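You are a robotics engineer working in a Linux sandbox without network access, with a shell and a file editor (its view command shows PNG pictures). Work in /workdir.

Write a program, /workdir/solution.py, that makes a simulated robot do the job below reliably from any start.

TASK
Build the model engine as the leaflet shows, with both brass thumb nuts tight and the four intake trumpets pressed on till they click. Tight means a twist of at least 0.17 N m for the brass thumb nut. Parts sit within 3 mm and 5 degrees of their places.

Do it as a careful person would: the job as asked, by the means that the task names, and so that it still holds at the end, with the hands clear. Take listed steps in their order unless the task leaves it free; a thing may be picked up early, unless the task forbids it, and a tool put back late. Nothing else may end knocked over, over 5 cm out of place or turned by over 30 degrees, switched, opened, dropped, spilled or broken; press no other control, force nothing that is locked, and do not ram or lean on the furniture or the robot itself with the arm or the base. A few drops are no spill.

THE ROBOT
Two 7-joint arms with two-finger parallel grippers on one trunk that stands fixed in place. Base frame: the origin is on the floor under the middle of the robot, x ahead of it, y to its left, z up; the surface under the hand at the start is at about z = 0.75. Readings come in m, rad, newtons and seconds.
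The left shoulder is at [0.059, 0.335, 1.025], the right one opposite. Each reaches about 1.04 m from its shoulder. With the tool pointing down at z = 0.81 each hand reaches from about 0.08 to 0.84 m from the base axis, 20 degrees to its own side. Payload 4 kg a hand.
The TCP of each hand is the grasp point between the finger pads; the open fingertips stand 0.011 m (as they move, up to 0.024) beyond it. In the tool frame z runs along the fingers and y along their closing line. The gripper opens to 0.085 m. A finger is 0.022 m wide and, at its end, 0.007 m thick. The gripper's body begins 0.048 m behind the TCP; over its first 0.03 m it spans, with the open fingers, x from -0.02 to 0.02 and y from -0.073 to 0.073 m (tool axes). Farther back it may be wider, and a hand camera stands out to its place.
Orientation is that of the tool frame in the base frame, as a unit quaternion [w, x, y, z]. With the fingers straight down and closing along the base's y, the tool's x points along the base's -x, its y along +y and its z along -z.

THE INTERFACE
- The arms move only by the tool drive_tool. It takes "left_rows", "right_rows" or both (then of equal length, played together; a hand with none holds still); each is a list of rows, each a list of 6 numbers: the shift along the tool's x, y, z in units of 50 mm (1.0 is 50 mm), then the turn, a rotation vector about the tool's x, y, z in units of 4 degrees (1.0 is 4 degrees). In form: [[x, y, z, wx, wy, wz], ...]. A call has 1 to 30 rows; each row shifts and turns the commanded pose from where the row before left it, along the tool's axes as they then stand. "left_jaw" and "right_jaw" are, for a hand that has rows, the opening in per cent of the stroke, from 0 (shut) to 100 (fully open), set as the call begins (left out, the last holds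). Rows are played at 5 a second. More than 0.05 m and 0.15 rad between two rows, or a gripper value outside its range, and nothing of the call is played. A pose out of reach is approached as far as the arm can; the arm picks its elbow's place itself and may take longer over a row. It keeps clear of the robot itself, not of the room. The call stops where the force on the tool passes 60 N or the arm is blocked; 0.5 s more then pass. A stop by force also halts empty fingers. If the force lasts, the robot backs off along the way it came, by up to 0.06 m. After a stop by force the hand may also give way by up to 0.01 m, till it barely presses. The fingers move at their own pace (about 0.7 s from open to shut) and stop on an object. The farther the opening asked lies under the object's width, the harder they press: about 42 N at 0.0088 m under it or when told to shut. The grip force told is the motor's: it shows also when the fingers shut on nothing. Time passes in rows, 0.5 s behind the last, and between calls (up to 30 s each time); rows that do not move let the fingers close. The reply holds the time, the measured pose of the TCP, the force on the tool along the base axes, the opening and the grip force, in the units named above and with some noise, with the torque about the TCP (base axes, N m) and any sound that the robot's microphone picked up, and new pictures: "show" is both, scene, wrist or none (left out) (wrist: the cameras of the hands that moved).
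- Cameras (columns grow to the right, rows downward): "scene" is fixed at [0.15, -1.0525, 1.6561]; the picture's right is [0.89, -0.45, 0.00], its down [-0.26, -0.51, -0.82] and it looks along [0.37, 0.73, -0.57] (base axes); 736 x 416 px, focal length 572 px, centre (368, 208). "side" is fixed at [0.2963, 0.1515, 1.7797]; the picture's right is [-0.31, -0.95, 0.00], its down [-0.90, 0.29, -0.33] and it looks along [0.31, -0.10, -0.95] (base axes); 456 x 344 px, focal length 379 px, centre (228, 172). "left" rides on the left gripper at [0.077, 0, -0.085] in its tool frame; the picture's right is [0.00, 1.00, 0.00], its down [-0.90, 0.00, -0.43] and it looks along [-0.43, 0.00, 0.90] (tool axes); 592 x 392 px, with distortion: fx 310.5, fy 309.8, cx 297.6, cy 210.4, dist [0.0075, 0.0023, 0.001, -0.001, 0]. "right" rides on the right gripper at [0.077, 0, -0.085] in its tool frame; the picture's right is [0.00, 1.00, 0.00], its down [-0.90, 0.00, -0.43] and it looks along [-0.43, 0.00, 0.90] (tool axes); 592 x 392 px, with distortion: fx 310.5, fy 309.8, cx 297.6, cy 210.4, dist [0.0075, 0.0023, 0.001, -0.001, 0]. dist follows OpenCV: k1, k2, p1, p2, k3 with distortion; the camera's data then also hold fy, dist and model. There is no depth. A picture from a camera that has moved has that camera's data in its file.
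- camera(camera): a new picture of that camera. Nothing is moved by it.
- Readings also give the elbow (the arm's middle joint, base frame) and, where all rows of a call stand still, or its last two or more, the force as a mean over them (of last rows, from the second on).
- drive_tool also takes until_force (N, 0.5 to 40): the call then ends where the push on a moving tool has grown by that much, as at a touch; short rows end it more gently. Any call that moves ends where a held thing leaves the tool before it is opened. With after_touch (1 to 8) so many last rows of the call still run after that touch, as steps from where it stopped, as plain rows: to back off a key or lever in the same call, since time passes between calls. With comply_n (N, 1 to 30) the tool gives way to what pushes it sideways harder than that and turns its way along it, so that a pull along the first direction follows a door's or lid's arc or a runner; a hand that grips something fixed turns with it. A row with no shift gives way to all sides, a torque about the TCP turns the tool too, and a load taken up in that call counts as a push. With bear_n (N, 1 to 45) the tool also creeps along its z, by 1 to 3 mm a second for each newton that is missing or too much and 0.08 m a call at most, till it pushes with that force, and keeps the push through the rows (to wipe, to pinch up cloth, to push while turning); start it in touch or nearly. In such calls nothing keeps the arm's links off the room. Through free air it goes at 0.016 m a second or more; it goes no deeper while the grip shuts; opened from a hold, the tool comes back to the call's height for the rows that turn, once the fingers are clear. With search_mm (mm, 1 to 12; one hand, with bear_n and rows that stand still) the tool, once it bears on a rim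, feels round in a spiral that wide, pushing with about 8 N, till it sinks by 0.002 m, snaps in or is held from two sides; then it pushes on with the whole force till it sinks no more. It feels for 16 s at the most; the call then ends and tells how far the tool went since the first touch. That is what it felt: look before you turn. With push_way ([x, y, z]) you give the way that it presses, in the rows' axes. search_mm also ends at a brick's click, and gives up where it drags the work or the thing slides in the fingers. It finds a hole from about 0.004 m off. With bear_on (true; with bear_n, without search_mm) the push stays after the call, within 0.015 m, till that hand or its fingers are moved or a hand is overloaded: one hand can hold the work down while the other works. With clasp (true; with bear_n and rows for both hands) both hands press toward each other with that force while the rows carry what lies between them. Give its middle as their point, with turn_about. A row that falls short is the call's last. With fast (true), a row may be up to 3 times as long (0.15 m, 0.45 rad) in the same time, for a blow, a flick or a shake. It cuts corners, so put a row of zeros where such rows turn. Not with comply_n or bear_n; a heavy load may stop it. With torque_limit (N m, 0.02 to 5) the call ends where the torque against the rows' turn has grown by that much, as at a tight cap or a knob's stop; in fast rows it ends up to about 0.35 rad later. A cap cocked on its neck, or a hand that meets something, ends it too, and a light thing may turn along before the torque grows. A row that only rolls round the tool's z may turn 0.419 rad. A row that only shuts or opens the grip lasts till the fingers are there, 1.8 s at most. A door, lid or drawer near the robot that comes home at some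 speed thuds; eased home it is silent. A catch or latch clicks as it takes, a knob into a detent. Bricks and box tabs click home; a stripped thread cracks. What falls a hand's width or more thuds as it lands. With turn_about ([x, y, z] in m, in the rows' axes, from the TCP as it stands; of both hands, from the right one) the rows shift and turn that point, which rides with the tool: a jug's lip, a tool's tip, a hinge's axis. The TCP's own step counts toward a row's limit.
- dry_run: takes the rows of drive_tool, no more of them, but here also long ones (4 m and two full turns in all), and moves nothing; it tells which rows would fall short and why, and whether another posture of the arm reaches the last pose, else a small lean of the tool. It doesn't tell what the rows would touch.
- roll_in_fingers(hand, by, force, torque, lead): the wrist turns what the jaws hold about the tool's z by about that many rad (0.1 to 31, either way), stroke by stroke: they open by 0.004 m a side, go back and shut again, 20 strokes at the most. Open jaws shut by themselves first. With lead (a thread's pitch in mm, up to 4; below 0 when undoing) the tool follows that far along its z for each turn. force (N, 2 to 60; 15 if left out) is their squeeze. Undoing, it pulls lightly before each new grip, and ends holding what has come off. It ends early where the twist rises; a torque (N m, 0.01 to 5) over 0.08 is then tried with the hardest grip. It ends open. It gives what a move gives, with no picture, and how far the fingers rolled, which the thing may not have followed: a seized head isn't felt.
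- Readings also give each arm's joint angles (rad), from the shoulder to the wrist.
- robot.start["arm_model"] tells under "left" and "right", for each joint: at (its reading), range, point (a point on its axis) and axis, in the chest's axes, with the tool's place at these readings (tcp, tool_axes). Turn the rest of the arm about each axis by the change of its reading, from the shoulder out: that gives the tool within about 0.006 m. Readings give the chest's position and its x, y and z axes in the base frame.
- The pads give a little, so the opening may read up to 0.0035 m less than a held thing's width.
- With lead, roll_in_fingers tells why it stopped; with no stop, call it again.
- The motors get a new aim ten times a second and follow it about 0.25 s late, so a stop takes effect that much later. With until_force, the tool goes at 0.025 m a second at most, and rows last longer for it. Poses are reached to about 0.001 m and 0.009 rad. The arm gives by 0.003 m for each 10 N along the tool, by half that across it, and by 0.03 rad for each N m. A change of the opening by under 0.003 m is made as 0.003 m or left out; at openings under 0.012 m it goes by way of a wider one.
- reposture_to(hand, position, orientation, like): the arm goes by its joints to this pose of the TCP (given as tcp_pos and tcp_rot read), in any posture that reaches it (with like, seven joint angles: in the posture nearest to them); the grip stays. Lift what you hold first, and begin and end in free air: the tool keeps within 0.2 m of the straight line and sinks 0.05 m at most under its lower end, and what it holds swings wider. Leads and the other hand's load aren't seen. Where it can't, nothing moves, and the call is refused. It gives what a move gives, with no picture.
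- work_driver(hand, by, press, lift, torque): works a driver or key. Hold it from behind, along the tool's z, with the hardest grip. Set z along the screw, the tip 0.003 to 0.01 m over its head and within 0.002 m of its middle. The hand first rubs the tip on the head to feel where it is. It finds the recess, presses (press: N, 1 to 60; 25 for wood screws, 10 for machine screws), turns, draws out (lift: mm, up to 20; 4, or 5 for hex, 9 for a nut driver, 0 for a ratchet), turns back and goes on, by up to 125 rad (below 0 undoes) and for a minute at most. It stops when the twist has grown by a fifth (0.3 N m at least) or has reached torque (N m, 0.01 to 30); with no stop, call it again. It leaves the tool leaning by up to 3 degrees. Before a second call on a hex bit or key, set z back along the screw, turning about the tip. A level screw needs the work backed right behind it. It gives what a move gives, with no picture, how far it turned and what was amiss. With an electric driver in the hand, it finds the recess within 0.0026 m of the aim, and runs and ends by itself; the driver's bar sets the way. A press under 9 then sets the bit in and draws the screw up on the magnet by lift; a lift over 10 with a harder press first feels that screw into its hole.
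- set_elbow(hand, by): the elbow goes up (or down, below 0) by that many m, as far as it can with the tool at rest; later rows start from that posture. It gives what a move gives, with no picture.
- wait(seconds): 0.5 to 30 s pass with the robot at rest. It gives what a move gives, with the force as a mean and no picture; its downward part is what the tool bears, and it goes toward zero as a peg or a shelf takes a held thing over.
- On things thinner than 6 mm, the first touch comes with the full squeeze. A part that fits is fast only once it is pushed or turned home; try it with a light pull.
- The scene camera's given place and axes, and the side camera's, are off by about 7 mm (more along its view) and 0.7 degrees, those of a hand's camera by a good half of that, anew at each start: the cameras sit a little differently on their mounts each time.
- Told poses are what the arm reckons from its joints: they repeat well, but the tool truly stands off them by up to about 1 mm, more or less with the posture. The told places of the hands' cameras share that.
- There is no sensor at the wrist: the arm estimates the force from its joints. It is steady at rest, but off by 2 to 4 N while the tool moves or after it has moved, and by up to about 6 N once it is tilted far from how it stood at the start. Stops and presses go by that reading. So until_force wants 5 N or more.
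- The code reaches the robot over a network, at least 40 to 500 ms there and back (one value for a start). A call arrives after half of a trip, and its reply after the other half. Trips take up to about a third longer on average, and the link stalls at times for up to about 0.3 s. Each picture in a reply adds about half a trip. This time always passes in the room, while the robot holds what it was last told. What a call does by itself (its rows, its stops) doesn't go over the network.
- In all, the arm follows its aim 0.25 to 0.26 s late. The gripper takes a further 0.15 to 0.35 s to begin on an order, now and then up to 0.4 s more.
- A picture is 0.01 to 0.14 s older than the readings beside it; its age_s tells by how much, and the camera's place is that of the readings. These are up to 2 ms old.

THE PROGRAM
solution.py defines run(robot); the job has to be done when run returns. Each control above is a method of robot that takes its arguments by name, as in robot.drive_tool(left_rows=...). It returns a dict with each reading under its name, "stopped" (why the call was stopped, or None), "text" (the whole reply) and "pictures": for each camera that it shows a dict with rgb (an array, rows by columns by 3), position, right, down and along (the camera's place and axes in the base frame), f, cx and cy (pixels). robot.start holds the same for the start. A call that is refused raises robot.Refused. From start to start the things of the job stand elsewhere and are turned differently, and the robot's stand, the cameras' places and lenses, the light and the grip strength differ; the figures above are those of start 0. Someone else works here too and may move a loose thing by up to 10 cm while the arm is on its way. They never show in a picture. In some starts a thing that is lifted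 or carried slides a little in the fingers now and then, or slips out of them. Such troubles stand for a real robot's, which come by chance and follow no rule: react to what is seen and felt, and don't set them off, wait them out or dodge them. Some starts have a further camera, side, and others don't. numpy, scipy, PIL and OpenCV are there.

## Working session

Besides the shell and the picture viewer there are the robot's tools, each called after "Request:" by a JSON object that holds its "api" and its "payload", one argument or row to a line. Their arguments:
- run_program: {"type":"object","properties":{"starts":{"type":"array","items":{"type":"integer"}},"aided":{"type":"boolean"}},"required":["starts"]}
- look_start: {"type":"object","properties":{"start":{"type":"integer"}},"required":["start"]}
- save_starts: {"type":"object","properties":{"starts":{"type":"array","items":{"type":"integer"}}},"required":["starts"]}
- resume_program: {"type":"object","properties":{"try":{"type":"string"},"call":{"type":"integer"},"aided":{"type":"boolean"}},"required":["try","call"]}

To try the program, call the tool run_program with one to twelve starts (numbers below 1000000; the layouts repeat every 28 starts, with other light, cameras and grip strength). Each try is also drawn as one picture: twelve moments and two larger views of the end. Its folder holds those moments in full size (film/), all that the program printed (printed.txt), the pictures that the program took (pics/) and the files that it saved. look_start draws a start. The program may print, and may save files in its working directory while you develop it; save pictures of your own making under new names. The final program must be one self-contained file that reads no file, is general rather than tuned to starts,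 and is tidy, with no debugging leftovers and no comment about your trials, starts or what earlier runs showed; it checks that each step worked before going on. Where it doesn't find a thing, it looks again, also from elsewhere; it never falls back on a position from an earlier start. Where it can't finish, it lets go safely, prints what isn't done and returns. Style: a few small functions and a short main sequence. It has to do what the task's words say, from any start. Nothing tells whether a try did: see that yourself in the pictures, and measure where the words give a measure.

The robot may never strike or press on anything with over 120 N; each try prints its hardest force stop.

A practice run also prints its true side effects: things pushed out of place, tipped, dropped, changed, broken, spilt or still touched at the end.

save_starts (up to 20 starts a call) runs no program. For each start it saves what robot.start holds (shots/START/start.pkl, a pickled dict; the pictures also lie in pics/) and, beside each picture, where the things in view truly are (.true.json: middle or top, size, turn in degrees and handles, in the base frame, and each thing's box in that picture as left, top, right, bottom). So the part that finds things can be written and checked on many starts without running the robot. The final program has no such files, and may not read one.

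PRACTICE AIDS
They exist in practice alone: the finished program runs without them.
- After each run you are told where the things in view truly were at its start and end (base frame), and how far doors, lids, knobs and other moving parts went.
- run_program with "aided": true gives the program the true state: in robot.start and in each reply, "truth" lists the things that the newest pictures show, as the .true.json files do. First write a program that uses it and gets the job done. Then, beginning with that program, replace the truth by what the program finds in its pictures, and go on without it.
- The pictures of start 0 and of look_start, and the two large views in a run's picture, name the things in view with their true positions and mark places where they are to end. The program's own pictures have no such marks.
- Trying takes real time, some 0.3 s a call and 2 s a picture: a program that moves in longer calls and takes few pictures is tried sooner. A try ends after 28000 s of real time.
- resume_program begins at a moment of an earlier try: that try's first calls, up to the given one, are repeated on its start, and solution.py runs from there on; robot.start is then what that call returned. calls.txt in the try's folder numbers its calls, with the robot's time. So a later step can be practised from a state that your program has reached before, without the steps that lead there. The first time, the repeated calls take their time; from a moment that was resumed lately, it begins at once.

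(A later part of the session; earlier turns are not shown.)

```bash
cd /workdir; wc -l dev/src/*.py; cat dev/src/7_work.py
```

```text
  284 dev/src/1_shapes.py
  303 dev/src/2_vision.py
  120 dev/src/3_parts.py
  177 dev/src/4_hands.py
   95 dev/src/5_plan.py
  207 dev/src/6_shop.py
  193 dev/src/7_work.py
 1379 total


# ---------------------------------------------------------------- the work

NUDGES = ((0, 0), (0, 0), (1, 0), (-1, 0), (0, 1), (0, -1))  # tried in turn where a part does not go in
PROUD = {NUT: 6.4, TRUMPET: 2}  # how far above its seat a part rests before it is turned or pressed home
TIGHT = 0.3                     # N m


def rock_free(hand):
    """Levels the crankshaft in hand and rocks it as it rises, to shed a post of its rest from between its webs."""
    shaft = hand.aim @ hand.grip.held
    yaw, _, roll = Rotation.from_matrix(shaft[:3, :3]).as_euler("ZYX", degrees=True)
    for height in (14, 14, 14, 14, 30, 30, 30, 30):
        swings = [frame(*shaft[:3, 3] + height * Z, yaw, 0, roll + by) for by in (0, 14, -14, 14, -14, 0)]
        hand.go(*swings @ inv(hand.grip.held))


def take(bench, plan):
    """Picks the plan's part up; returns False if it turned out to need another plan."""
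    hand, part, width = plan.hand, plan.part, plan.grip.width
    hand.travel(backed(plan.pick, 55), opening=width + SPARE, look=True)
    if bench.spot(part, hand.view) > 8:
        return False
    hand.settle(backed(plan.pick, 35), 1.5)
    if hand.lower(plan.pick[2, 3], way=upward(plan.pick)) > 2.5:
        raise Trouble(f"the hand met something on its way to the {part.kind.name}")
    hand.settle(plan.pick, 1)
    held = inv(hand.pose) @ plan.pick @ plan.grip.held
    held[1, 3] = plan.grip.held[1, 3]
    hand.jaws(width - 12)
    if abs(hand.width - width) > 4:
        hand.jaws(max(hand.width, width) + SPARE)
        raise Trouble(f"the fingers did not find the {part.kind.name}")
    hand.part, hand.grip = part, replace(plan.grip, held=held)
    bench.loose.remove(part)
    if part.kind is CRANKSHAFT and part.pose[2, 3] > TABLE + 18 and abs(part.pose[2, 0]) > 0.03:
        rock_free(hand)
    hand.rise(55)
    return True


def let_go(hand, spare):
    """Opens the fingers, lifts the hand off and takes a picture of what it leaves."""
    hand.ease()
    hand.jaws(hand.width + spare)
    hand.part = None
    hand.rise(60, look=True)


def set_down(bench, hand, goal, lie):
    """Puts the part in hand down on the table, by feel."""
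    part = hand.part
    hand.travel(shifted(goal, 35 * Z) @ inv(hand.grip.held), look=True)
    bench.check_held(hand.view)
    tool = goal @ inv(hand.grip.held)
    hand.settle(shifted(tool, 25 * Z), 1.5)
    if hand.lower(tool[2, 3] - 2, 6) > 10:
        raise Trouble(f"the {part.kind.name} met something as it was put down")
    part.lie, part.pose = lie, goal
    bench.loose.append(part)
    let_go(hand, SPARE)


def line_up(bench, hand, step, seat):
    """Brings the part in hand just over its seat, looking at it and at the engine on the way."""
    clear = OVER_STUDS + 6 - step.kind.shape.skin[:, 2].min()
    hover = bench.tool_at(hand, seat, clear)
    hand.travel(min((hover @ frame(y=y) for y in both(step.aside)), key=hand.strain), look=True)
    views = [hand.view]
    bench.check(views)
    hand.settle(bench.tool_at(hand, seat, clear), 1)
    if hand.lower(bench.tool_at(hand, seat, step.entry)[2, 3]) > 2.5:
        raise Trouble(f"the {step.kind.name} met something on its way down")
    return views


def sink(hand, height):
    """Lowers the part in hand for as long as it yields; returns how far above the TCP's height it ends."""
    left = np.inf
    for _ in range(4):
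        before, left = left, hand.lower(height, 15)
        if left < 5 or left > before - 1:
            break
    return left


def press(hand):
    """Pushes the trumpet in hand down till it clicks; returns whether it did."""
    for _ in range(9):
        if hand.clicked or hand.push > 36:
            break
        hand.drive(hand.line(-3.5 * Z, 2))
    hand.ease()
    return hand.clicked


def feed(bench, hand, step, seat, views):
    """Lowers the part into its seat, or as near to it as the fingers can go."""
    drop = short_of_seat(step, hand.grip, seat)
    goal, beyond = seat[2, 3] + drop + PROUD.get(step.kind, 0), 0 if drop else 3
    for offset in NUDGES:
        hand.drive([hand.aim], look=True)
        bench.check(views + [hand.view])
        hand.settle(shifted(bench.tool_at(hand, seat, step.entry), (*offset, 0)))
        hand.clicked = False
        left = sink(hand, bench.tool_at(hand, seat, goal - beyond)[2, 3]) - beyond
        if left < 2.5 and (step.kind is not TRUMPET or press(hand)):
            return
        hand.ease()
        if hand.drive(hand.line((step.entry - goal - left) * Z, 8), until_force=12) and step.kind is TRUMPET:
            return
    hand.grip = replace(hand.grip, final=False)
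    raise Trouble(f"the {step.kind.name} does not go into its seat")


def tighten(bench, hand, seat):
    """Runs a nut down its thread and tightens it."""
    hand.ease()
    hand.jaws(hand.width + 8)
    axis = frame(*(bench.engine.pose @ seat)[:2, 3], hand.pose[2, 3])
    tool = axis @ frame(yaw=hand.bearing(axis) + hand.side * np.mean(ROLL)) @ DOWN
    hand.go(tool)
    hand.settle(tool)
    for _ in range(6):
        hand.note(bench.robot.roll_in_fingers(hand=hand.name, by=20, lead=1.0, torque=TIGHT))
        hand.aim = hand.pose
        if "rose to the torque" in hand.reply["text"]:
            return
    raise Trouble("the thumb nut does not come tight")


def confirm(bench, hand, step, seat):
    """Counts the step as done once a picture shows its part in the seat; till then it is pushed home."""
    above = hand.aim
    for turn in (0, 15, -15):
        if turn:
            hand.go(above, opening=0)
            hand.lower(above[2, 3] - 70, 20, upward(above))
            hand.go(above, above @ frame(yaw=turn), opening=60, look=True)
        if bench.is_seated(step, seat, hand.view):
            return bench.count_done(step)
    raise Trouble(f"the {step.kind.name} is not in its seat")


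def advance(bench, step):
    """Brings a part one move nearer to its seat."""
    plan = bench.choose(step)
    hand, seat = plan.hand, inv(bench.engine.pose) @ plan.goal
    if not hand.part and not take(bench, plan):
        return
    if plan.lie:
        return set_down(bench, hand, plan.goal, plan.lie)
    feed(bench, hand, step, seat, line_up(bench, hand, step, seat))
    if step.kind is NUT:
        tighten(bench, hand, seat)
    let_go(hand, 8)
    confirm(bench, hand, step, seat)


def complete(bench, step):
    """Works at a step till it is done, with a fresh look after each trouble; returns whether it is."""
    troubles = 0
    for _ in range(16):
        try:
            if not bench.engine or not bench.parts(step.kind):
                bench.survey(min(1 + troubles // 2, 3))
            advance(bench, step)
        except (Trouble, bench.robot.Refused) as trouble:
            print(f"Trouble: {trouble}")
            bench.engine, troubles = None, troubles + 1
        if step not in bench.todo or troubles > 5:
            break
    return step not in bench.todo


def clear_away(bench):
    """Puts back what a hand still holds, and takes both hands off the work."""
    for hand in sorted(bench.hands, key=lambda hand: hand.part is not None):
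        with suppress(Trouble, bench.robot.Refused):
            hand.withdraw()
            if hand.part:
                set_down(bench, hand, hand.part.pose, hand.part.lie)
            hand.park()


def run(robot):
    bench = Bench(robot)
    for step in STEPS:
        if not complete(bench, step):
            break
    clear_away(bench)
    print("Not done: " + ", ".join(step.kind.name for step in bench.todo) if bench.todo else "The engine is built.")
```

```bash
cd /workdir; cat dev/src/6_shop.py dev/src/4_hands.py
```

```text
# ---------------------------------------------------------------- the bench

SURVEY = ((430, 360, 0, 85), (430, 100, 0, 17), (560, 100, 0, 85),  # the left hand's x, y, tilt and opening
          (680, 100, 12, 47), (680, 360, 12, 85), (560, 360, 0, 17))
FOUND = 0.22  # the least match at which a part counts as seen


class Bench:
    """The two hands, and what is known of the engine and of the parts on the table."""

    def __init__(self, robot):
        self.robot = robot
        self.hands = [Hand(robot, "left"), Hand(robot, "right")]
        self.todo = list(STEPS)
        self.built = Kind("engine", crankcase(), turned(frame(), 3))  # as far as it stands
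        self.engine, self.loose, self.clutter = None, [], np.zeros((0, 3))

    def sweep(self, offset=(0, 0), yaw=0):
        """Pictures of the whole bench, taken with both hands side by side."""
        views = []
        for x, y, tilt, opening in SURVEY:
            routes = [hand.route(frame(x + offset[0], y + offset[1] - 230 * (1 + hand.side), CRUISE - 5, pitch=-tilt)
                                 @ frame(yaw=-yaw * hand.side) @ DOWN) for hand in self.hands]
            count = max(map(len, routes)) + 1
            for first in range(0, count, 30):
                order = {"show": "wrist"} if first + 30 >= count else {}
                for hand, route in zip(self.hands, routes):
                    poses = (route + route[-1:] * count)[first:min(count, first + 30)]
                    order |= hand.order(poses, None if hand.part else opening)
                reply = self.robot.drive_tool(**order)
                for hand in self.hands:
                    hand.note(reply)
            for hand in self.hands:
                hand.aim = hand.pose
                if hand.part:
                    hand.view.blockers.append((hand.part.kind.shape, hand.view.tool @ hand.grip.held))
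                views.append(hand.view)
        return views

    def calibrate(self, views):
        own = [[view for view in views if view.hand is hand] for hand in self.hands]
        for hand, its in zip(self.hands, own):
            hand.wood = np.median([view.hue[::4, ::4] for view in its], axis=(0, 1, 2))
            find_mount(hand, its)
        case = candidates({self.built: 1}, PlanView(views, BENCH))[0][1]
        for some in (*own, views):
            pose = fit(self.built.shape, case.pose, some)
            calibrate(some, self.built.shape, frame(*pose[:2, 3], TABLE, heading(pose[:3, 0])))

    def locate(self, views):
        """Finds the engine and the loose parts in the views, the large ones first."""
        wanted = Counter([self.built] + [step.kind for step in self.todo])
        wanted -= Counter(hand.part.kind for hand in self.hands if hand.part)
        found, shapes = [], []
        for kinds in ((self.built, BLOCK, COVER), (HEAD,), (CRANKSHAFT,), (CAMSHAFT, TRUMPET, LINER, NUT)):
            plan = PlanView(views, BENCH, list(shapes))
            for score, part in candidates({kind: wanted[kind] for kind in kinds if wanted[kind]}, plan):
                is_free = not any(part.reaches_into(other) or other.reaches_into(part) for other in found)
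                if wanted[part.kind] and score > FOUND and is_free:
                    found.append(part)
                    shapes.append((part.kind.shape, part.pose))
                    wanted[part.kind] -= 1
        self.engine = next((part for part in found if part.kind is self.built), None)
        self.loose = [part for part in found if part is not self.engine]
        self.clutter = PlanView(views, BENCH, shapes).clutter()

    def survey(self, sweeps=1):
        """Looks over the bench so many times, and more often while the next step lacks something."""
        views = []
        for count, (offset, yaw) in enumerate((((0, 0), 0), ((-70, 110), 30), ((-70, -110), 30)), 1):
            for hand in self.hands:
                hand.withdraw()
            views += self.sweep(offset, yaw)
            if self.hands[0].mount is MOUNT:
                self.calibrate(views)
            if count >= sweeps:
                self.locate(views)
                if self.engine and self.parts(self.todo[0].kind):
                    return
        raise Trouble(f"the {(self.todo[0].kind if self.engine else self.built).name} is nowhere in sight")

    def parts(self, kind):
        """The part in hand, or else the loose ones of this kind."""
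        return [hand.part for hand in self.hands if hand.part] or [part for part in self.loose if part.kind is kind]

    def things(self, but=()):
        return [(part.kind.shape, part.pose) for part in [self.engine, *self.loose] if part not in but]

    def cloud(self, but=()):
        return np.vstack([self.clutter] + [moved(pose, shape.skin) for shape, pose in self.things(but)])

    def takes(self, parts):
        """(part, cost, hand, grip, turn) for the ways to have one of these parts in hand."""
        held = [(hand.part, 0, hand, hand.grip, None) for hand in self.hands if hand.part in parts]
        return held or [(part, *way) for part in parts for way in ways_to_take(self.hands, part, self.cloud([part]))]

    def seating(self, step):
        """The step's seat as a target."""
        seats, cloud = frame(*step.seat) @ step.kind.twins, self.cloud(self.parts(step.kind))

        @lru_cache(None)
        def put(hand, grip):
            tools = self.engine.pose @ shifted(seats, short_of_seat(step, grip, seats[0]) * Z) @ inv(grip.held)
            return effort(hand, tools, grip.width + 6, cloud) if grip.final else (np.inf, 0)

        return Target(self.engine.pose @ seats, put)

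    def stagings(self, kind, lie, onward):
        """The best few targets at which to put a part down so, for its way to one of the onward targets."""
        cloud, rated = self.cloud(), []
        for place in clear_places(kind, lie, cloud):
            rated += transfers(self.takes([Part(kind, lie, place)]), onward)[:1]

        def target(plan):
            goals = plan.part.pose @ kind.twins
            return Target(goals, lru_cache(None)(lambda hand, grip: effort(
                hand, goals @ inv(grip.held), grip.width + SPARE, cloud, plan.cost + REGRIP)), lie)

        return [target(plan) for plan in sorted(rated, key=lambda plan: plan.cost)[:8]]

    def hemmed_in(self, part):
        """Whether the engine, as it grows, will stand in the way of the hand that takes this part."""
        grown, cloud = self.built.shape, self.cloud([part])
        for step in takewhile(lambda step: step.kind is not part.kind, self.todo):
            grown = grown.joined(step.kind.shape, step.seat)
        now, later = (min((way[0] for way in ways_to_take(self.hands, part, points)), default=0)
                      for points in (cloud, np.r_[cloud, moved(self.engine.pose, grown.skin)]))
        return later > now + 8

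    def plans(self, parts):
        """Plans, cheapest first, that bring one of these parts of a kind nearer to its seat."""
        step = next(step for step in self.todo if step.kind is parts[0].kind)
        takes, targets, is_due = self.takes(parts), [self.seating(step)], step is self.todo[0]
        for count, lie in enumerate(step.kind.lies[:2 if step.kind is TRUMPET else 1]):
            if not is_due or all(plan.cost > (REGRIP + 6) * count + 18 for plan in transfers(takes, targets)):
                targets += self.stagings(step.kind, lie, targets)
        return transfers(takes, targets if is_due else targets[1:])

    def choose(self, step):
        """The cheapest plan that the arm can follow; the other hand is parked for it.
        Parts that the engine would hem in are moved away before it grows."""
        groups = [self.parts(step.kind)]
        if step.kind is CRANKSHAFT and not any(hand.part for hand in self.hands):
            groups[:0] = [[part] for part in self.loose if apart(part.pose, self.engine.pose) < 170 and self.hemmed_in(part)]
        for plan in (plan for parts in groups if parts for plan in self.plans(parts)[:20]):
            hand = plan.hand
            self.hands[hand is self.hands[0]].park()
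            fetch = [] if hand.part else [hand.high(plan.pick), backed(plan.pick, 55), plan.pick, hand.high(plan.pick)]
            if hand.can_follow(hand.high(hand.pose), *fetch, hand.high(plan.place), plan.place):
                return plan
        raise Trouble(f"the {step.kind.name} is out of reach")

    def spot(self, part, view):
        """Finds a part on the table anew in a close view, and returns how much that changed its pose."""
        shape, before, others = part.kind.shape, part.pose, self.things([part])
        (x, y), reach = before[:2, 3], 25 + abs(shape.skin).max()
        plan = PlanView([view], (x - reach, x + reach, y - reach, y + reach), others)
        as_before = shifted(before, (-x, -y, -TABLE)), range(-12, 13, 2) if len(part.lie.yaws) > 1 else [0]
        guesses = [(0.1, part.lie, pose) for pose in [before] + plan.search(shape, *as_before, 3)]
        guesses += [(0, lie, pose) for lie in part.kind.lies for pose in plan.search(shape, lie.pose, lie.yaws, 2)]
        guesses += [(lead, lie, snapped(shape, pose, view, others)) for lead, lie, pose in guesses]
        found = []
        for lead, lie, guess in guesses:
            pose = fit(shape, guess, [view], ON_TABLE, others, np.eye(4), (5, 3, 2, 2))
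            score = max(match(shape, pose, [view], others), likeness(shape, pose, [view], others) - 0.2)
            found += [(score + lead, lie, pose)] * bool(score > FOUND + shape.bonus / 2)
        if not found:
            raise Trouble(f"the {part.kind.name} is not where it was")
        _, part.lie, part.pose = max(found, key=lambda entry: entry[0])
        return norm(as_step(inv(before) @ part.pose))

    def tool_at(self, hand, seat, height):
        """The tool's pose with the part in hand over its seat, at this height."""
        return self.engine.pose @ shifted(seat, (height - seat[2, 3]) * Z) @ inv(hand.grip.held)

    def check_held(self, view):
        """Refits the part in hand, which may have slid in the fingers."""
        hand = view.hand
        guesses = [shifted(view.tool @ hand.grip.held, -by * Z) for by in (0, 5, 10)]
        pose = best_fit(hand.part.kind.shape, guesses, [view], (0.7, 0.5, 2, 1, 2, 0.5), (), view.tool)[1]
        hand.grip = replace(hand.grip, held=inv(view.tool) @ pose)
        view.blockers.append((hand.part.kind.shape, pose))

    def check_engine(self, views, others=()):
        pose = fit(self.built.shape, self.engine.pose, views, (5, 5, 0.7, 0.1, 0.1, 2), others)
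        if likeness(self.built.shape, pose, views, others) < 0.15:
            raise Trouble("the engine is not where it was")
        self.engine.pose = pose

    def check(self, views):
        self.check_held(views[-1])
        self.check_engine(views)

    def is_seated(self, step, seat, view):
        """Whether the view shows the step's part in its seat."""
        shape = step.kind.shape
        self.check_engine([view], [(shape, self.engine.pose @ seat)])
        guesses = [self.engine.pose @ shifted(seat, up * Z) for up in (0, 5, 10)]
        others = [(self.built.shape, shifted(self.engine.pose, -2 * Z))]
        score, pose = best_fit(shape, guesses, [view], (1, 1, 6, 1, 2, 1), others, self.engine.pose)
        return score > 0.15 and (abs(as_step(inv(self.engine.pose @ seat) @ pose)) < (3, 3, 3, 9, 5, 5)).all()

    def count_done(self, step):
        self.built.shape = self.built.shape.joined(step.kind.shape, step.seat)
        self.todo.remove(step)


# ---------------------------------------------------------------- moving

CRUISE = TABLE + 230  # the TCP's height on the way, clear of the studs with any part in hand
UPPER_ARM, FOREARM, WRIST = 421, 314, 309  # the last from the wrist's middle to the TCP
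ROLL = (-330, 3)      # how far the wrist's last joint can roll the tool


class Trouble(Exception):
    """A step did not go as it should."""


def upward(tool):
    """The way nearest to straight up in which the fingers slide off what they straddle."""
    way = Z - tool[:3, 1] * tool[2, 1]
    return way / norm(way)


def backed(tool, by):
    return shifted(tool, by * upward(tool))


class Hand:
    """One arm with its gripper and camera."""

    def __init__(self, robot, name):
        self.robot, self.name, self.side = robot, name, 1 if name == "right" else -1
        self.shoulder = np.array([59, -330 * self.side, 1025])
        self.rest = frame(390, -530 * self.side, 1030, -90 * self.side) @ DOWN
        self.mount, self.wood = MOUNT, np.zeros(3)
        self.skew = np.eye(4)         # the camera's reckoning of the tool against the arm's
        self.part = self.grip = None  # what it holds, and how
        self.clicked = False
        self.note(robot.start)
        self.aim, self.first_joints = self.pose, self.joints

    def note(self, reply):
        """Takes in a reply's readings, and its picture if there is one."""
        read = {key[len(self.name) + 1:]: value for key, value in reply.items() if key.startswith(self.name)}
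        told = rigid(Rotation.from_quat(np.roll(read["tcp_rot"], -1)), 1000 * np.array(read["tcp_pos"]))
        self.width, self.joints = 1000 * read["gripper_width"], list(read["joint angles"])
        picture = (reply.get("pictures") or {}).get(self.name)
        if picture:
            self.view = View(picture, self)
            self.skew = inv(told) @ self.view.tool
        self.pose, self.reply, self.push = told @ self.skew, reply, read["wrist_force"][2]
        self.clicked |= any(sound in reply["text"] for sound in ("snap", "click"))

    def bearing(self, poses):
        return heading(poses[..., :3, 3] - self.shoulder)

    def roll_at(self, poses, near=np.mean(ROLL)):
        """The tool's roll at these poses, counted as the wrist's last joint does."""
        x, z = poses[..., :3, 0], poses[..., :3, 2]
        roll = self.side * (heading(-x - z * x[..., 2:] / (1.0001 - z[..., 2:])) - self.bearing(poses))
        return (roll - near + 180) % 360 + near - 180

    def strain(self, poses):
        """How hard these poses are for the arm: near 0 if easy, infinite if out of its range.
        The wrist has to stay bent downward, since it may turn over where it is straight."""
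        z, roll = poses[..., :3, 2], self.roll_at(poses)
        out = poses[..., :3, 3] - WRIST * z - self.shoulder
        far, level = norm(out, axis=-1), norm(out[..., :2], axis=-1)
        fold = np.arccos(np.clip((FOREARM ** 2 + far ** 2 - UPPER_ARM ** 2) / (2 * FOREARM * far), -1, 1))
        slope, ahead = np.arctan2(out[..., 2], level) - fold, (z * out)[..., :2].sum(-1) / level
        bend = np.degrees(np.arcsin(np.clip(ahead * np.sin(slope) - z[..., 2] * np.cos(slope), -1, 1)))
        bend = np.where(ahead * np.cos(slope) + z[..., 2] * np.sin(slope) > 0, bend, 180 - bend)
        cramped = np.maximum(0, far - 670) + np.maximum(0, 250 - out[..., 0]) + 4 * np.maximum(0, abs(bend - 60) - 32)
        cost = cramped / 15 + far / 600 + 6 * (1 + z[..., 2]) + abs(roll + 110) / 200
        in_range = (280 < far) & (far < 728) & (8 < bend) & (bend < 108) & (ROLL[0] < roll) & (roll < ROLL[1])
        return np.where(in_range & (z[..., 2] < -0.55), cost, np.inf)

    def route(self, *stops, pace=(48, 7.2)):
        """Poses at most a pace apart (mm, degrees) from the present aim through the stops."""
        def posture(pose, roll):
            lean = Rotation.align_vectors([pose[:3, 2]], [-Z])[0].as_rotvec(degrees=True)
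            return np.r_[pose[:3, 3], lean[:2], self.bearing(pose) + self.side * roll]

        poses, a = [], posture(self.aim, self.roll_at(self.aim, np.degrees(self.joints[6]) - 160))
        for b in [posture(stop, self.roll_at(stop)) for stop in stops]:
            count = int(max(norm((b - a)[:3]) / pace[0], norm((b - a)[3:]) / pace[1])) + 1
            for x, y, z, *lean, yaw in np.linspace(a, b, count + 1)[1:]:
                poses.append(nudge([x, y, z, *lean, 0]) @ frame(yaw=yaw) @ DOWN)
            a = b
        return poses

    def line(self, by, pace=40):
        """Poses that shift the aim straight by so much."""
        count = int(norm(by) / pace) + 1
        return [shifted(self.aim, np.multiply(by, (k + 1) / count)) for k in range(count)]

    def high(self, pose):
        """The pose lifted to cruising height, and drawn in as far as reach and leaflets ask."""
        pose = shifted(pose, (min(0, 730 - pose[0, 3]), 0, max(0, CRUISE - pose[2, 3])))
        out = moved(pose, -WRIST * Z) - self.shoulder
        spare = min(1, np.sqrt(max(710 ** 2 - out[2] ** 2, 0)) / norm(out[:2]))
        return shifted(pose, (spare - 1) * out * (1, 1, 0))

    def rows(self, poses):
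        steps = [as_step(inv(a) @ b) for a, b in zip([self.aim, *poses], poses)]
        return {self.name + "_rows": (np.array(steps) / [50, 50, 50, 4, 4, 4]).tolist()}

    def can_follow(self, *stops):
        poses = self.route(*stops, pace=(500, 60))
        return len(poses) <= 30 and "fall short" not in self.robot.dry_run(**self.rows(poses))["text"]

    def order(self, poses, opening=None):
        """The arguments of a drive through the poses."""
        order, self.aim = self.rows(poses), poses[-1]
        if opening is not None:
            order[self.name + "_jaw"] = float(np.clip(opening / 0.853, 0, 100))
        return order

    def drive(self, poses, opening=None, look=False, **options):
        """Plays the poses, with a picture at the end if asked; returns why that was stopped, if it was."""
        poses = poses + poses[-1:] * look
        for first in range(0, len(poses), 30):
            show = "wrist" if look and first + 30 >= len(poses) else "none"
            self.note(self.robot.drive_tool(**self.order(poses[first:first + 30], opening), show=show, **options))
            is_short = self.reply["stopped"] or "out of reach" in self.reply["text"]
            if is_short:
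                self.aim = self.pose
            if self.part and self.width < self.grip.width - 5:
                name, self.part = self.part.kind.name, None
                raise Trouble(f"the {name} slipped out of the fingers")
            if is_short:
                return self.reply["stopped"]

    def go(self, *stops, **options):
        """Moves through free air."""
        if self.drive(self.route(*stops), **options) or norm(as_step(inv(stops[-1]) @ self.pose)) > 8:
            raise Trouble(f"the {self.name} hand did not get where it was sent")

    def travel(self, pose, **options):
        self.go(self.high(self.pose), self.high(pose), pose, **options)

    def park(self):
        if apart(self.pose, self.rest) > 20:
            self.travel(self.rest)

    def withdraw(self):
        """Lifts the hand clear from wherever it is, and turns its wrist back if that has turned over."""
        self.aim = self.pose
        if self.pose[2, 3] < CRUISE - 50:
            self.rise(CRUISE - 40 - self.pose[2, 3])
        self.drive(self.route(self.high(self.pose)))
        if abs(self.joints[4]) > 2 or self.joints[5] < 0:
            turn = np.roll(Rotation.from_matrix(self.rest[:3, :3]).as_quat(), 1)
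            self.note(self.robot.reposture_to(hand=self.name, position=list(self.rest[:3, 3] / 1000),
                                              orientation=list(turn), like=self.first_joints))
            self.aim = self.pose

    def settle(self, pose, within=0.5):
        """Corrects small misses, which the joints' friction leaves, until the tool is at the pose."""
        for _ in range(4):
            miss = as_step(inv(self.pose) @ pose)
            if norm(np.r_[pose[:3, :3] @ miss[:3] * (1, 1, 0.5), miss[3:] * 1.2]) < within:
                break
            count = int(max(norm(miss[:3]) / 40, norm(miss[3:]) / 7)) + 1
            self.drive([self.aim @ nudge(miss * (k + 1) / count) for k in range(count)])

    def lower(self, height, force=12, way=Z):
        """Goes down to this height of the TCP or till it meets that force; returns how far above it ends."""
        self.drive(self.line(way * (height - self.pose[2, 3]) / way[2], 8), until_force=force)
        return self.pose[2, 3] - height

    def rise(self, by, **options):
        self.drive(self.line(by * upward(self.aim), 20), **options)

    def jaws(self, opening):
        self.drive([self.aim], opening)

    def ease(self):
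        """Takes off the push with which the tool bears on something."""
        if self.pose[2, 3] > self.aim[2, 3] + 1.5:
            self.drive(self.line((self.pose[2, 3] - self.aim[2, 3]) * Z))
```

```bash
cd /workdir; cat dev/src/3_parts.py dev/src/5_plan.py
```

```text
# ---------------------------------------------------------------- the parts

DOWN = frame(pitch=180)  # fingers down, camera on the robot's side


@dataclass(eq=False)
class Grip:
    held: np.ndarray  # the part's pose in the tool's frame
    width: float
    final: bool       # whether the part can be fitted to the engine in this grip


@dataclass(eq=False)
class Lie:
    """A way in which a part may rest on the table."""
    pose: np.ndarray
    yaws: range
    play: tuple = ON_TABLE


@dataclass(eq=False)
class Kind:
    """A kind of part: its model, and how it may lie and be taken."""
    name: str
    shape: Shape
    lies: list                                 # the first is the handiest
    grips: list = field(default_factory=list)
    twins: list = field(default_factory=list)  # turns that leave it as it is
    rocks: list = field(default_factory=list)  # leans that the closing fingers may give it


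@dataclass(eq=False)
class Part:
    kind: Kind
    lie: Lie
    pose: np.ndarray

    def reaches_into(self, other):
        middles = moved(inv(other.pose) @ self.pose, self.kind.shape.solids[:, :3])
        return other.kind.shape.gap(middles).min() < 0


@dataclass(eq=False)
class Step:
    """One part's way onto the engine, in the crankcase's frame."""
    kind: Kind
    seat: tuple
    level: float      # the height that the fingertips have to stay above
    entry: float      # the part's height just before it meets what guides it
    aside: float = 0  # how far off to look from, if the part hides its seat


def turned(pose, step, play=ON_TABLE, ends=(0, 180)):
    return [Lie(pose, range(end, end + 180, step), play) for end in ends]


def grips(tips, floor, width, tilts, final, lie=np.eye(4)):
    """Grips from above on a part that lies so, tilted about the closing line by each of the tilts.
    The fingertips are at tips, or as much higher as keeps their corners above the floor."""
    found = []
    for tilt, yaw in product(tilts, (0, 180)):
        height = max(tips[2], floor + 11 * abs(np.sin(np.radians(tilt))))
        tool = frame(*tips[:2], height, pitch=tilt) @ frame(yaw=yaw) @ DOWN @ frame(z=-tip_depth(width))
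        found.append(Grip(inv(tool) @ lie, width, abs(tilt) <= final))
    return found


def rocking(y, z):
    return [frame(y=y, z=z, roll=roll) @ frame(y=-y, z=-z) for roll in both(10)]


SLOPING = (20, 20, 8, 0.01, 8, 20)  # a shaft lies on the table, on a wooden rest or half on each
STANDING = [Lie(frame(), range(1), ON_TABLE[:5] + (0.01,))]
TOPPLED = frame(-21, 0, 9.2, pitch=87.5)
TILTS = (0, -10, 10, -20, 20, -30, 30)
FLIPS = [frame(), frame(yaw=180)]
ROLLS = [frame(roll=roll) for roll in TILTS]
SPINS = [frame(yaw=yaw) for yaw in range(0, 360, 15)]

BLOCK = Kind("cylinder block", block(), turned(frame(), 3, ends=[0]),
             grips((0, 0, 12), 4, 35.6, TILTS, 20), FLIPS, rocking(0, 25))
HEAD = Kind("cylinder head", head(), turned(frame(), 3),
            grips((0, -10.7, 4), 2, 57, TILTS, 20), [frame()], rocking(-10.7, 14))
COVER = Kind("cam cover", cover(), turned(frame(), 3, ends=[0]),
             grips((0, 0, 10), 9, 35, TILTS, 20), FLIPS, rocking(0, 17))
CRANKSHAFT = Kind("crankshaft", crankshaft(),
                  turned(frame(z=13.5, pitch=-2.4), 3, SLOPING) + turned(frame(z=24), 3, SLOPING),
                  grips((14, 0, -5), -8, 23.5, TILTS, 10), ROLLS)
CAMSHAFT = Kind("camshaft", camshaft(),
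                [Lie(frame(z=z), range(0, 180, 4), SLOPING) for z in (6.5, 13, 19)],
                grips((0, 0, -4), -4, 12, TILTS, 10), [flip @ roll for flip in FLIPS for roll in ROLLS])
LINER = Kind("cylinder liner", liner(), STANDING, grips((0, 0, 20), 2, 24, TILTS, 20), SPINS)
NUT = Kind("thumb nut", thumb_nut(), STANDING, grips((0, 0, 3), 2, 25, TILTS, 0), SPINS)
TRUMPET = Kind("intake trumpet", trumpet(), STANDING + turned(TOPPLED, 10),
               grips((0, 0, 32), 2, 22, TILTS, 0)
               + grips((-7, 0, 2), 2, 14.2, (35, 45, 55), 0, TOPPLED)
               + grips((-3, 0, 2), 2, 14.2, TILTS, -1, TOPPLED)
               + grips((0, 0, 2), 2, 42, (20, -20, 30, -30), -1, frame(yaw=90) @ TOPPLED), SPINS)

OVER_STUDS = STUD_TOP + 5
STEPS = [Step(CRANKSHAFT, (0, 0, 39), DECK, DECK + 20),
         Step(BLOCK, (0, 0, DECK), DECK, OVER_STUDS, 50),
         *[Step(LINER, (x, 0, BLOCK_TOP - 28), BLOCK_TOP, BLOCK_TOP + 6) for x in CYLINDERS],
         Step(HEAD, (0, 0, BLOCK_TOP), BLOCK_TOP, OVER_STUDS, 55),
         Step(CAMSHAFT, (0, 0, HEAD_TOP + 9.3), HEAD_TOP, HEAD_TOP + 22, 45),
         Step(COVER, (0, 0, HEAD_TOP), HEAD_TOP, OVER_STUDS, 50),
         *[Step(NUT, (x, y, COVER_TOP), COVER_TOP, OVER_STUDS) for x, y in STUDS],
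         *[Step(TRUMPET, (x, SPIGOT_ROW, HEAD_TOP), HEAD_TOP, COVER_TOP + 4) for x in CYLINDERS]]


def candidates(wanted, plan):
    """(match, part) for the places where the views seem to show the wanted parts, best first."""
    found = []
    for kind, lie in [(kind, lie) for kind in wanted for lie in kind.lies]:
        for guess in plan.search(kind.shape, lie.pose, lie.yaws, 2 * wanted[kind] + 1):
            pose = fit(kind.shape, guess, plan.views, lie.play, plan.others, guess @ inv(lie.pose), (5, 3, 2, 2))
            found.append((match(kind.shape, pose, plan.views, plan.others), Part(kind, lie, pose)))
    return sorted(found, key=lambda entry: -entry[0])


# ---------------------------------------------------------------- planning

SPARE = 13    # how much wider than a part the fingers open to take it
REGRIP = 15   # the cost of putting a part down to take it anew


@dataclass(eq=False)
class Plan:
    """A way to take a part and bring it somewhere."""
    cost: float
    hand: Hand
    grip: Grip
    part: Part
    turn: np.ndarray  # from the part as it lies to the part as it is gripped
    goal: np.ndarray
    lie: Lie = None   # how it is put down, if the goal is not its seat

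    @property
    def pick(self):
        return self.part.pose @ self.turn @ inv(self.grip.held)

    @property
    def place(self):
        return self.goal @ inv(self.grip.held)


def crowding(hand, tool, shape, cloud):
    """A cost for how near the hand comes to the cloud's points on its way down to this pose."""
    above, gap = backed(tool, 60), 99
    between = shifted(above, (hand.high(above) - above)[:3, 3] / 2)
    for pose in (tool, backed(tool, 20), above, between):
        points = moved(inv(pose), cloud)
        gap = shape.gap(points[(abs(points - (20, 0, -100)) < (100, 95, 145)).all(1)]).min(initial=gap)
    return min(max(12 - gap, 0) ** 2 / 25, 20) + 20 * (gap < 1)


def effort(hand, tools, width, cloud, extra=0):
    """The cost of coming down to the easiest of these poses, and which one that is."""
    shape, best = hand_shape(round(width)), (np.inf, 0)
    room = tools[:, 2, :3] @ shape.skin.T + tools[:, 2, 3:] - np.where(shape.skin[:, 2] > -40, 0.5, 10)
    costs = hand.strain(tools) + 0.3 * np.minimum(hand.strain(shifted(tools, 55 * Z)), 70) + extra
    costs[room.min(1) < TABLE] = np.inf
    for index in np.argsort(costs)[:12]:
        if costs[index] < best[0] - 0.3:
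            near = cloud[norm(cloud[:, :2] - tools[index, :2, 3], axis=1) < 240]
            best = min(best, (costs[index] + crowding(hand, tools[index], shape, near), index))
    return best


def short_of_seat(step, grip, seat):
    """How far above its seat a part is let go, so that the fingertips stay clear of the engine."""
    tips = moved(seat @ inv(grip.held), gripper_shape(round(grip.width)).skin)
    return max(0, step.level + 1.2 - tips[:, 2].min())


def ways_to_take(hands, part, cloud):
    """(cost, hand, grip, turn) for each hand and grip in which the part can be taken."""
    kind = part.kind
    turns = np.array(kind.twins + [twin @ rock for twin in kind.twins for rock in kind.rocks])
    extra = 4 * (np.arange(len(turns)) >= len(kind.twins))
    for hand, grip in product(hands, kind.grips):
        cost, index = effort(hand, part.pose @ turns @ inv(grip.held), grip.width + SPARE, cloud, extra)
        if cost < np.inf:
            yield cost, hand, grip, turns[index]


def clear_places(kind, lie, cloud):
    """Free places, left, right and in the middle and at several yaws, to put a part down so."""
    tree, around = KDTree(cloud[:, :2]), np.array(list(product(range(-80, 81, 20), repeat=2)))
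    for middle, yaw in product(((460, 0), (460, 200), (460, -200)), (0, 60, -60, 120, -120, 180)[:len(lie.yaws)]):
        pose = frame(*middle, TABLE, yaw) @ lie.pose
        room = tree.query(around[:, None] + moved(pose, kind.shape.skin[::5])[:, :2])[0].min(1)
        best = np.argmax(np.minimum(room, 75) - 0.1 * norm(around, axis=1))
        if room[best] > 15:
            yield shifted(pose, (*around[best], 0))


@dataclass(eq=False)
class Target:
    """Where a part may be brought: the seat, or a place on the table from which to take it anew."""
    goals: np.ndarray  # the part's poses there
    put: callable      # for a hand and a grip, the cost from there on and the best of the goals
    lie: Lie = None


def transfers(takes, targets):
    """Plans that join each way of taking a part with each target, cheapest first."""
    plans = []
    for (part, cost, hand, grip, turn), target in product(takes, targets):
        more, index = target.put(hand, grip)
        if more < np.inf:
            plans.append(Plan(cost + more, hand, grip, part, turn, target.goals[index], target.lie))
    return sorted(plans, key=lambda plan: plan.cost)
```

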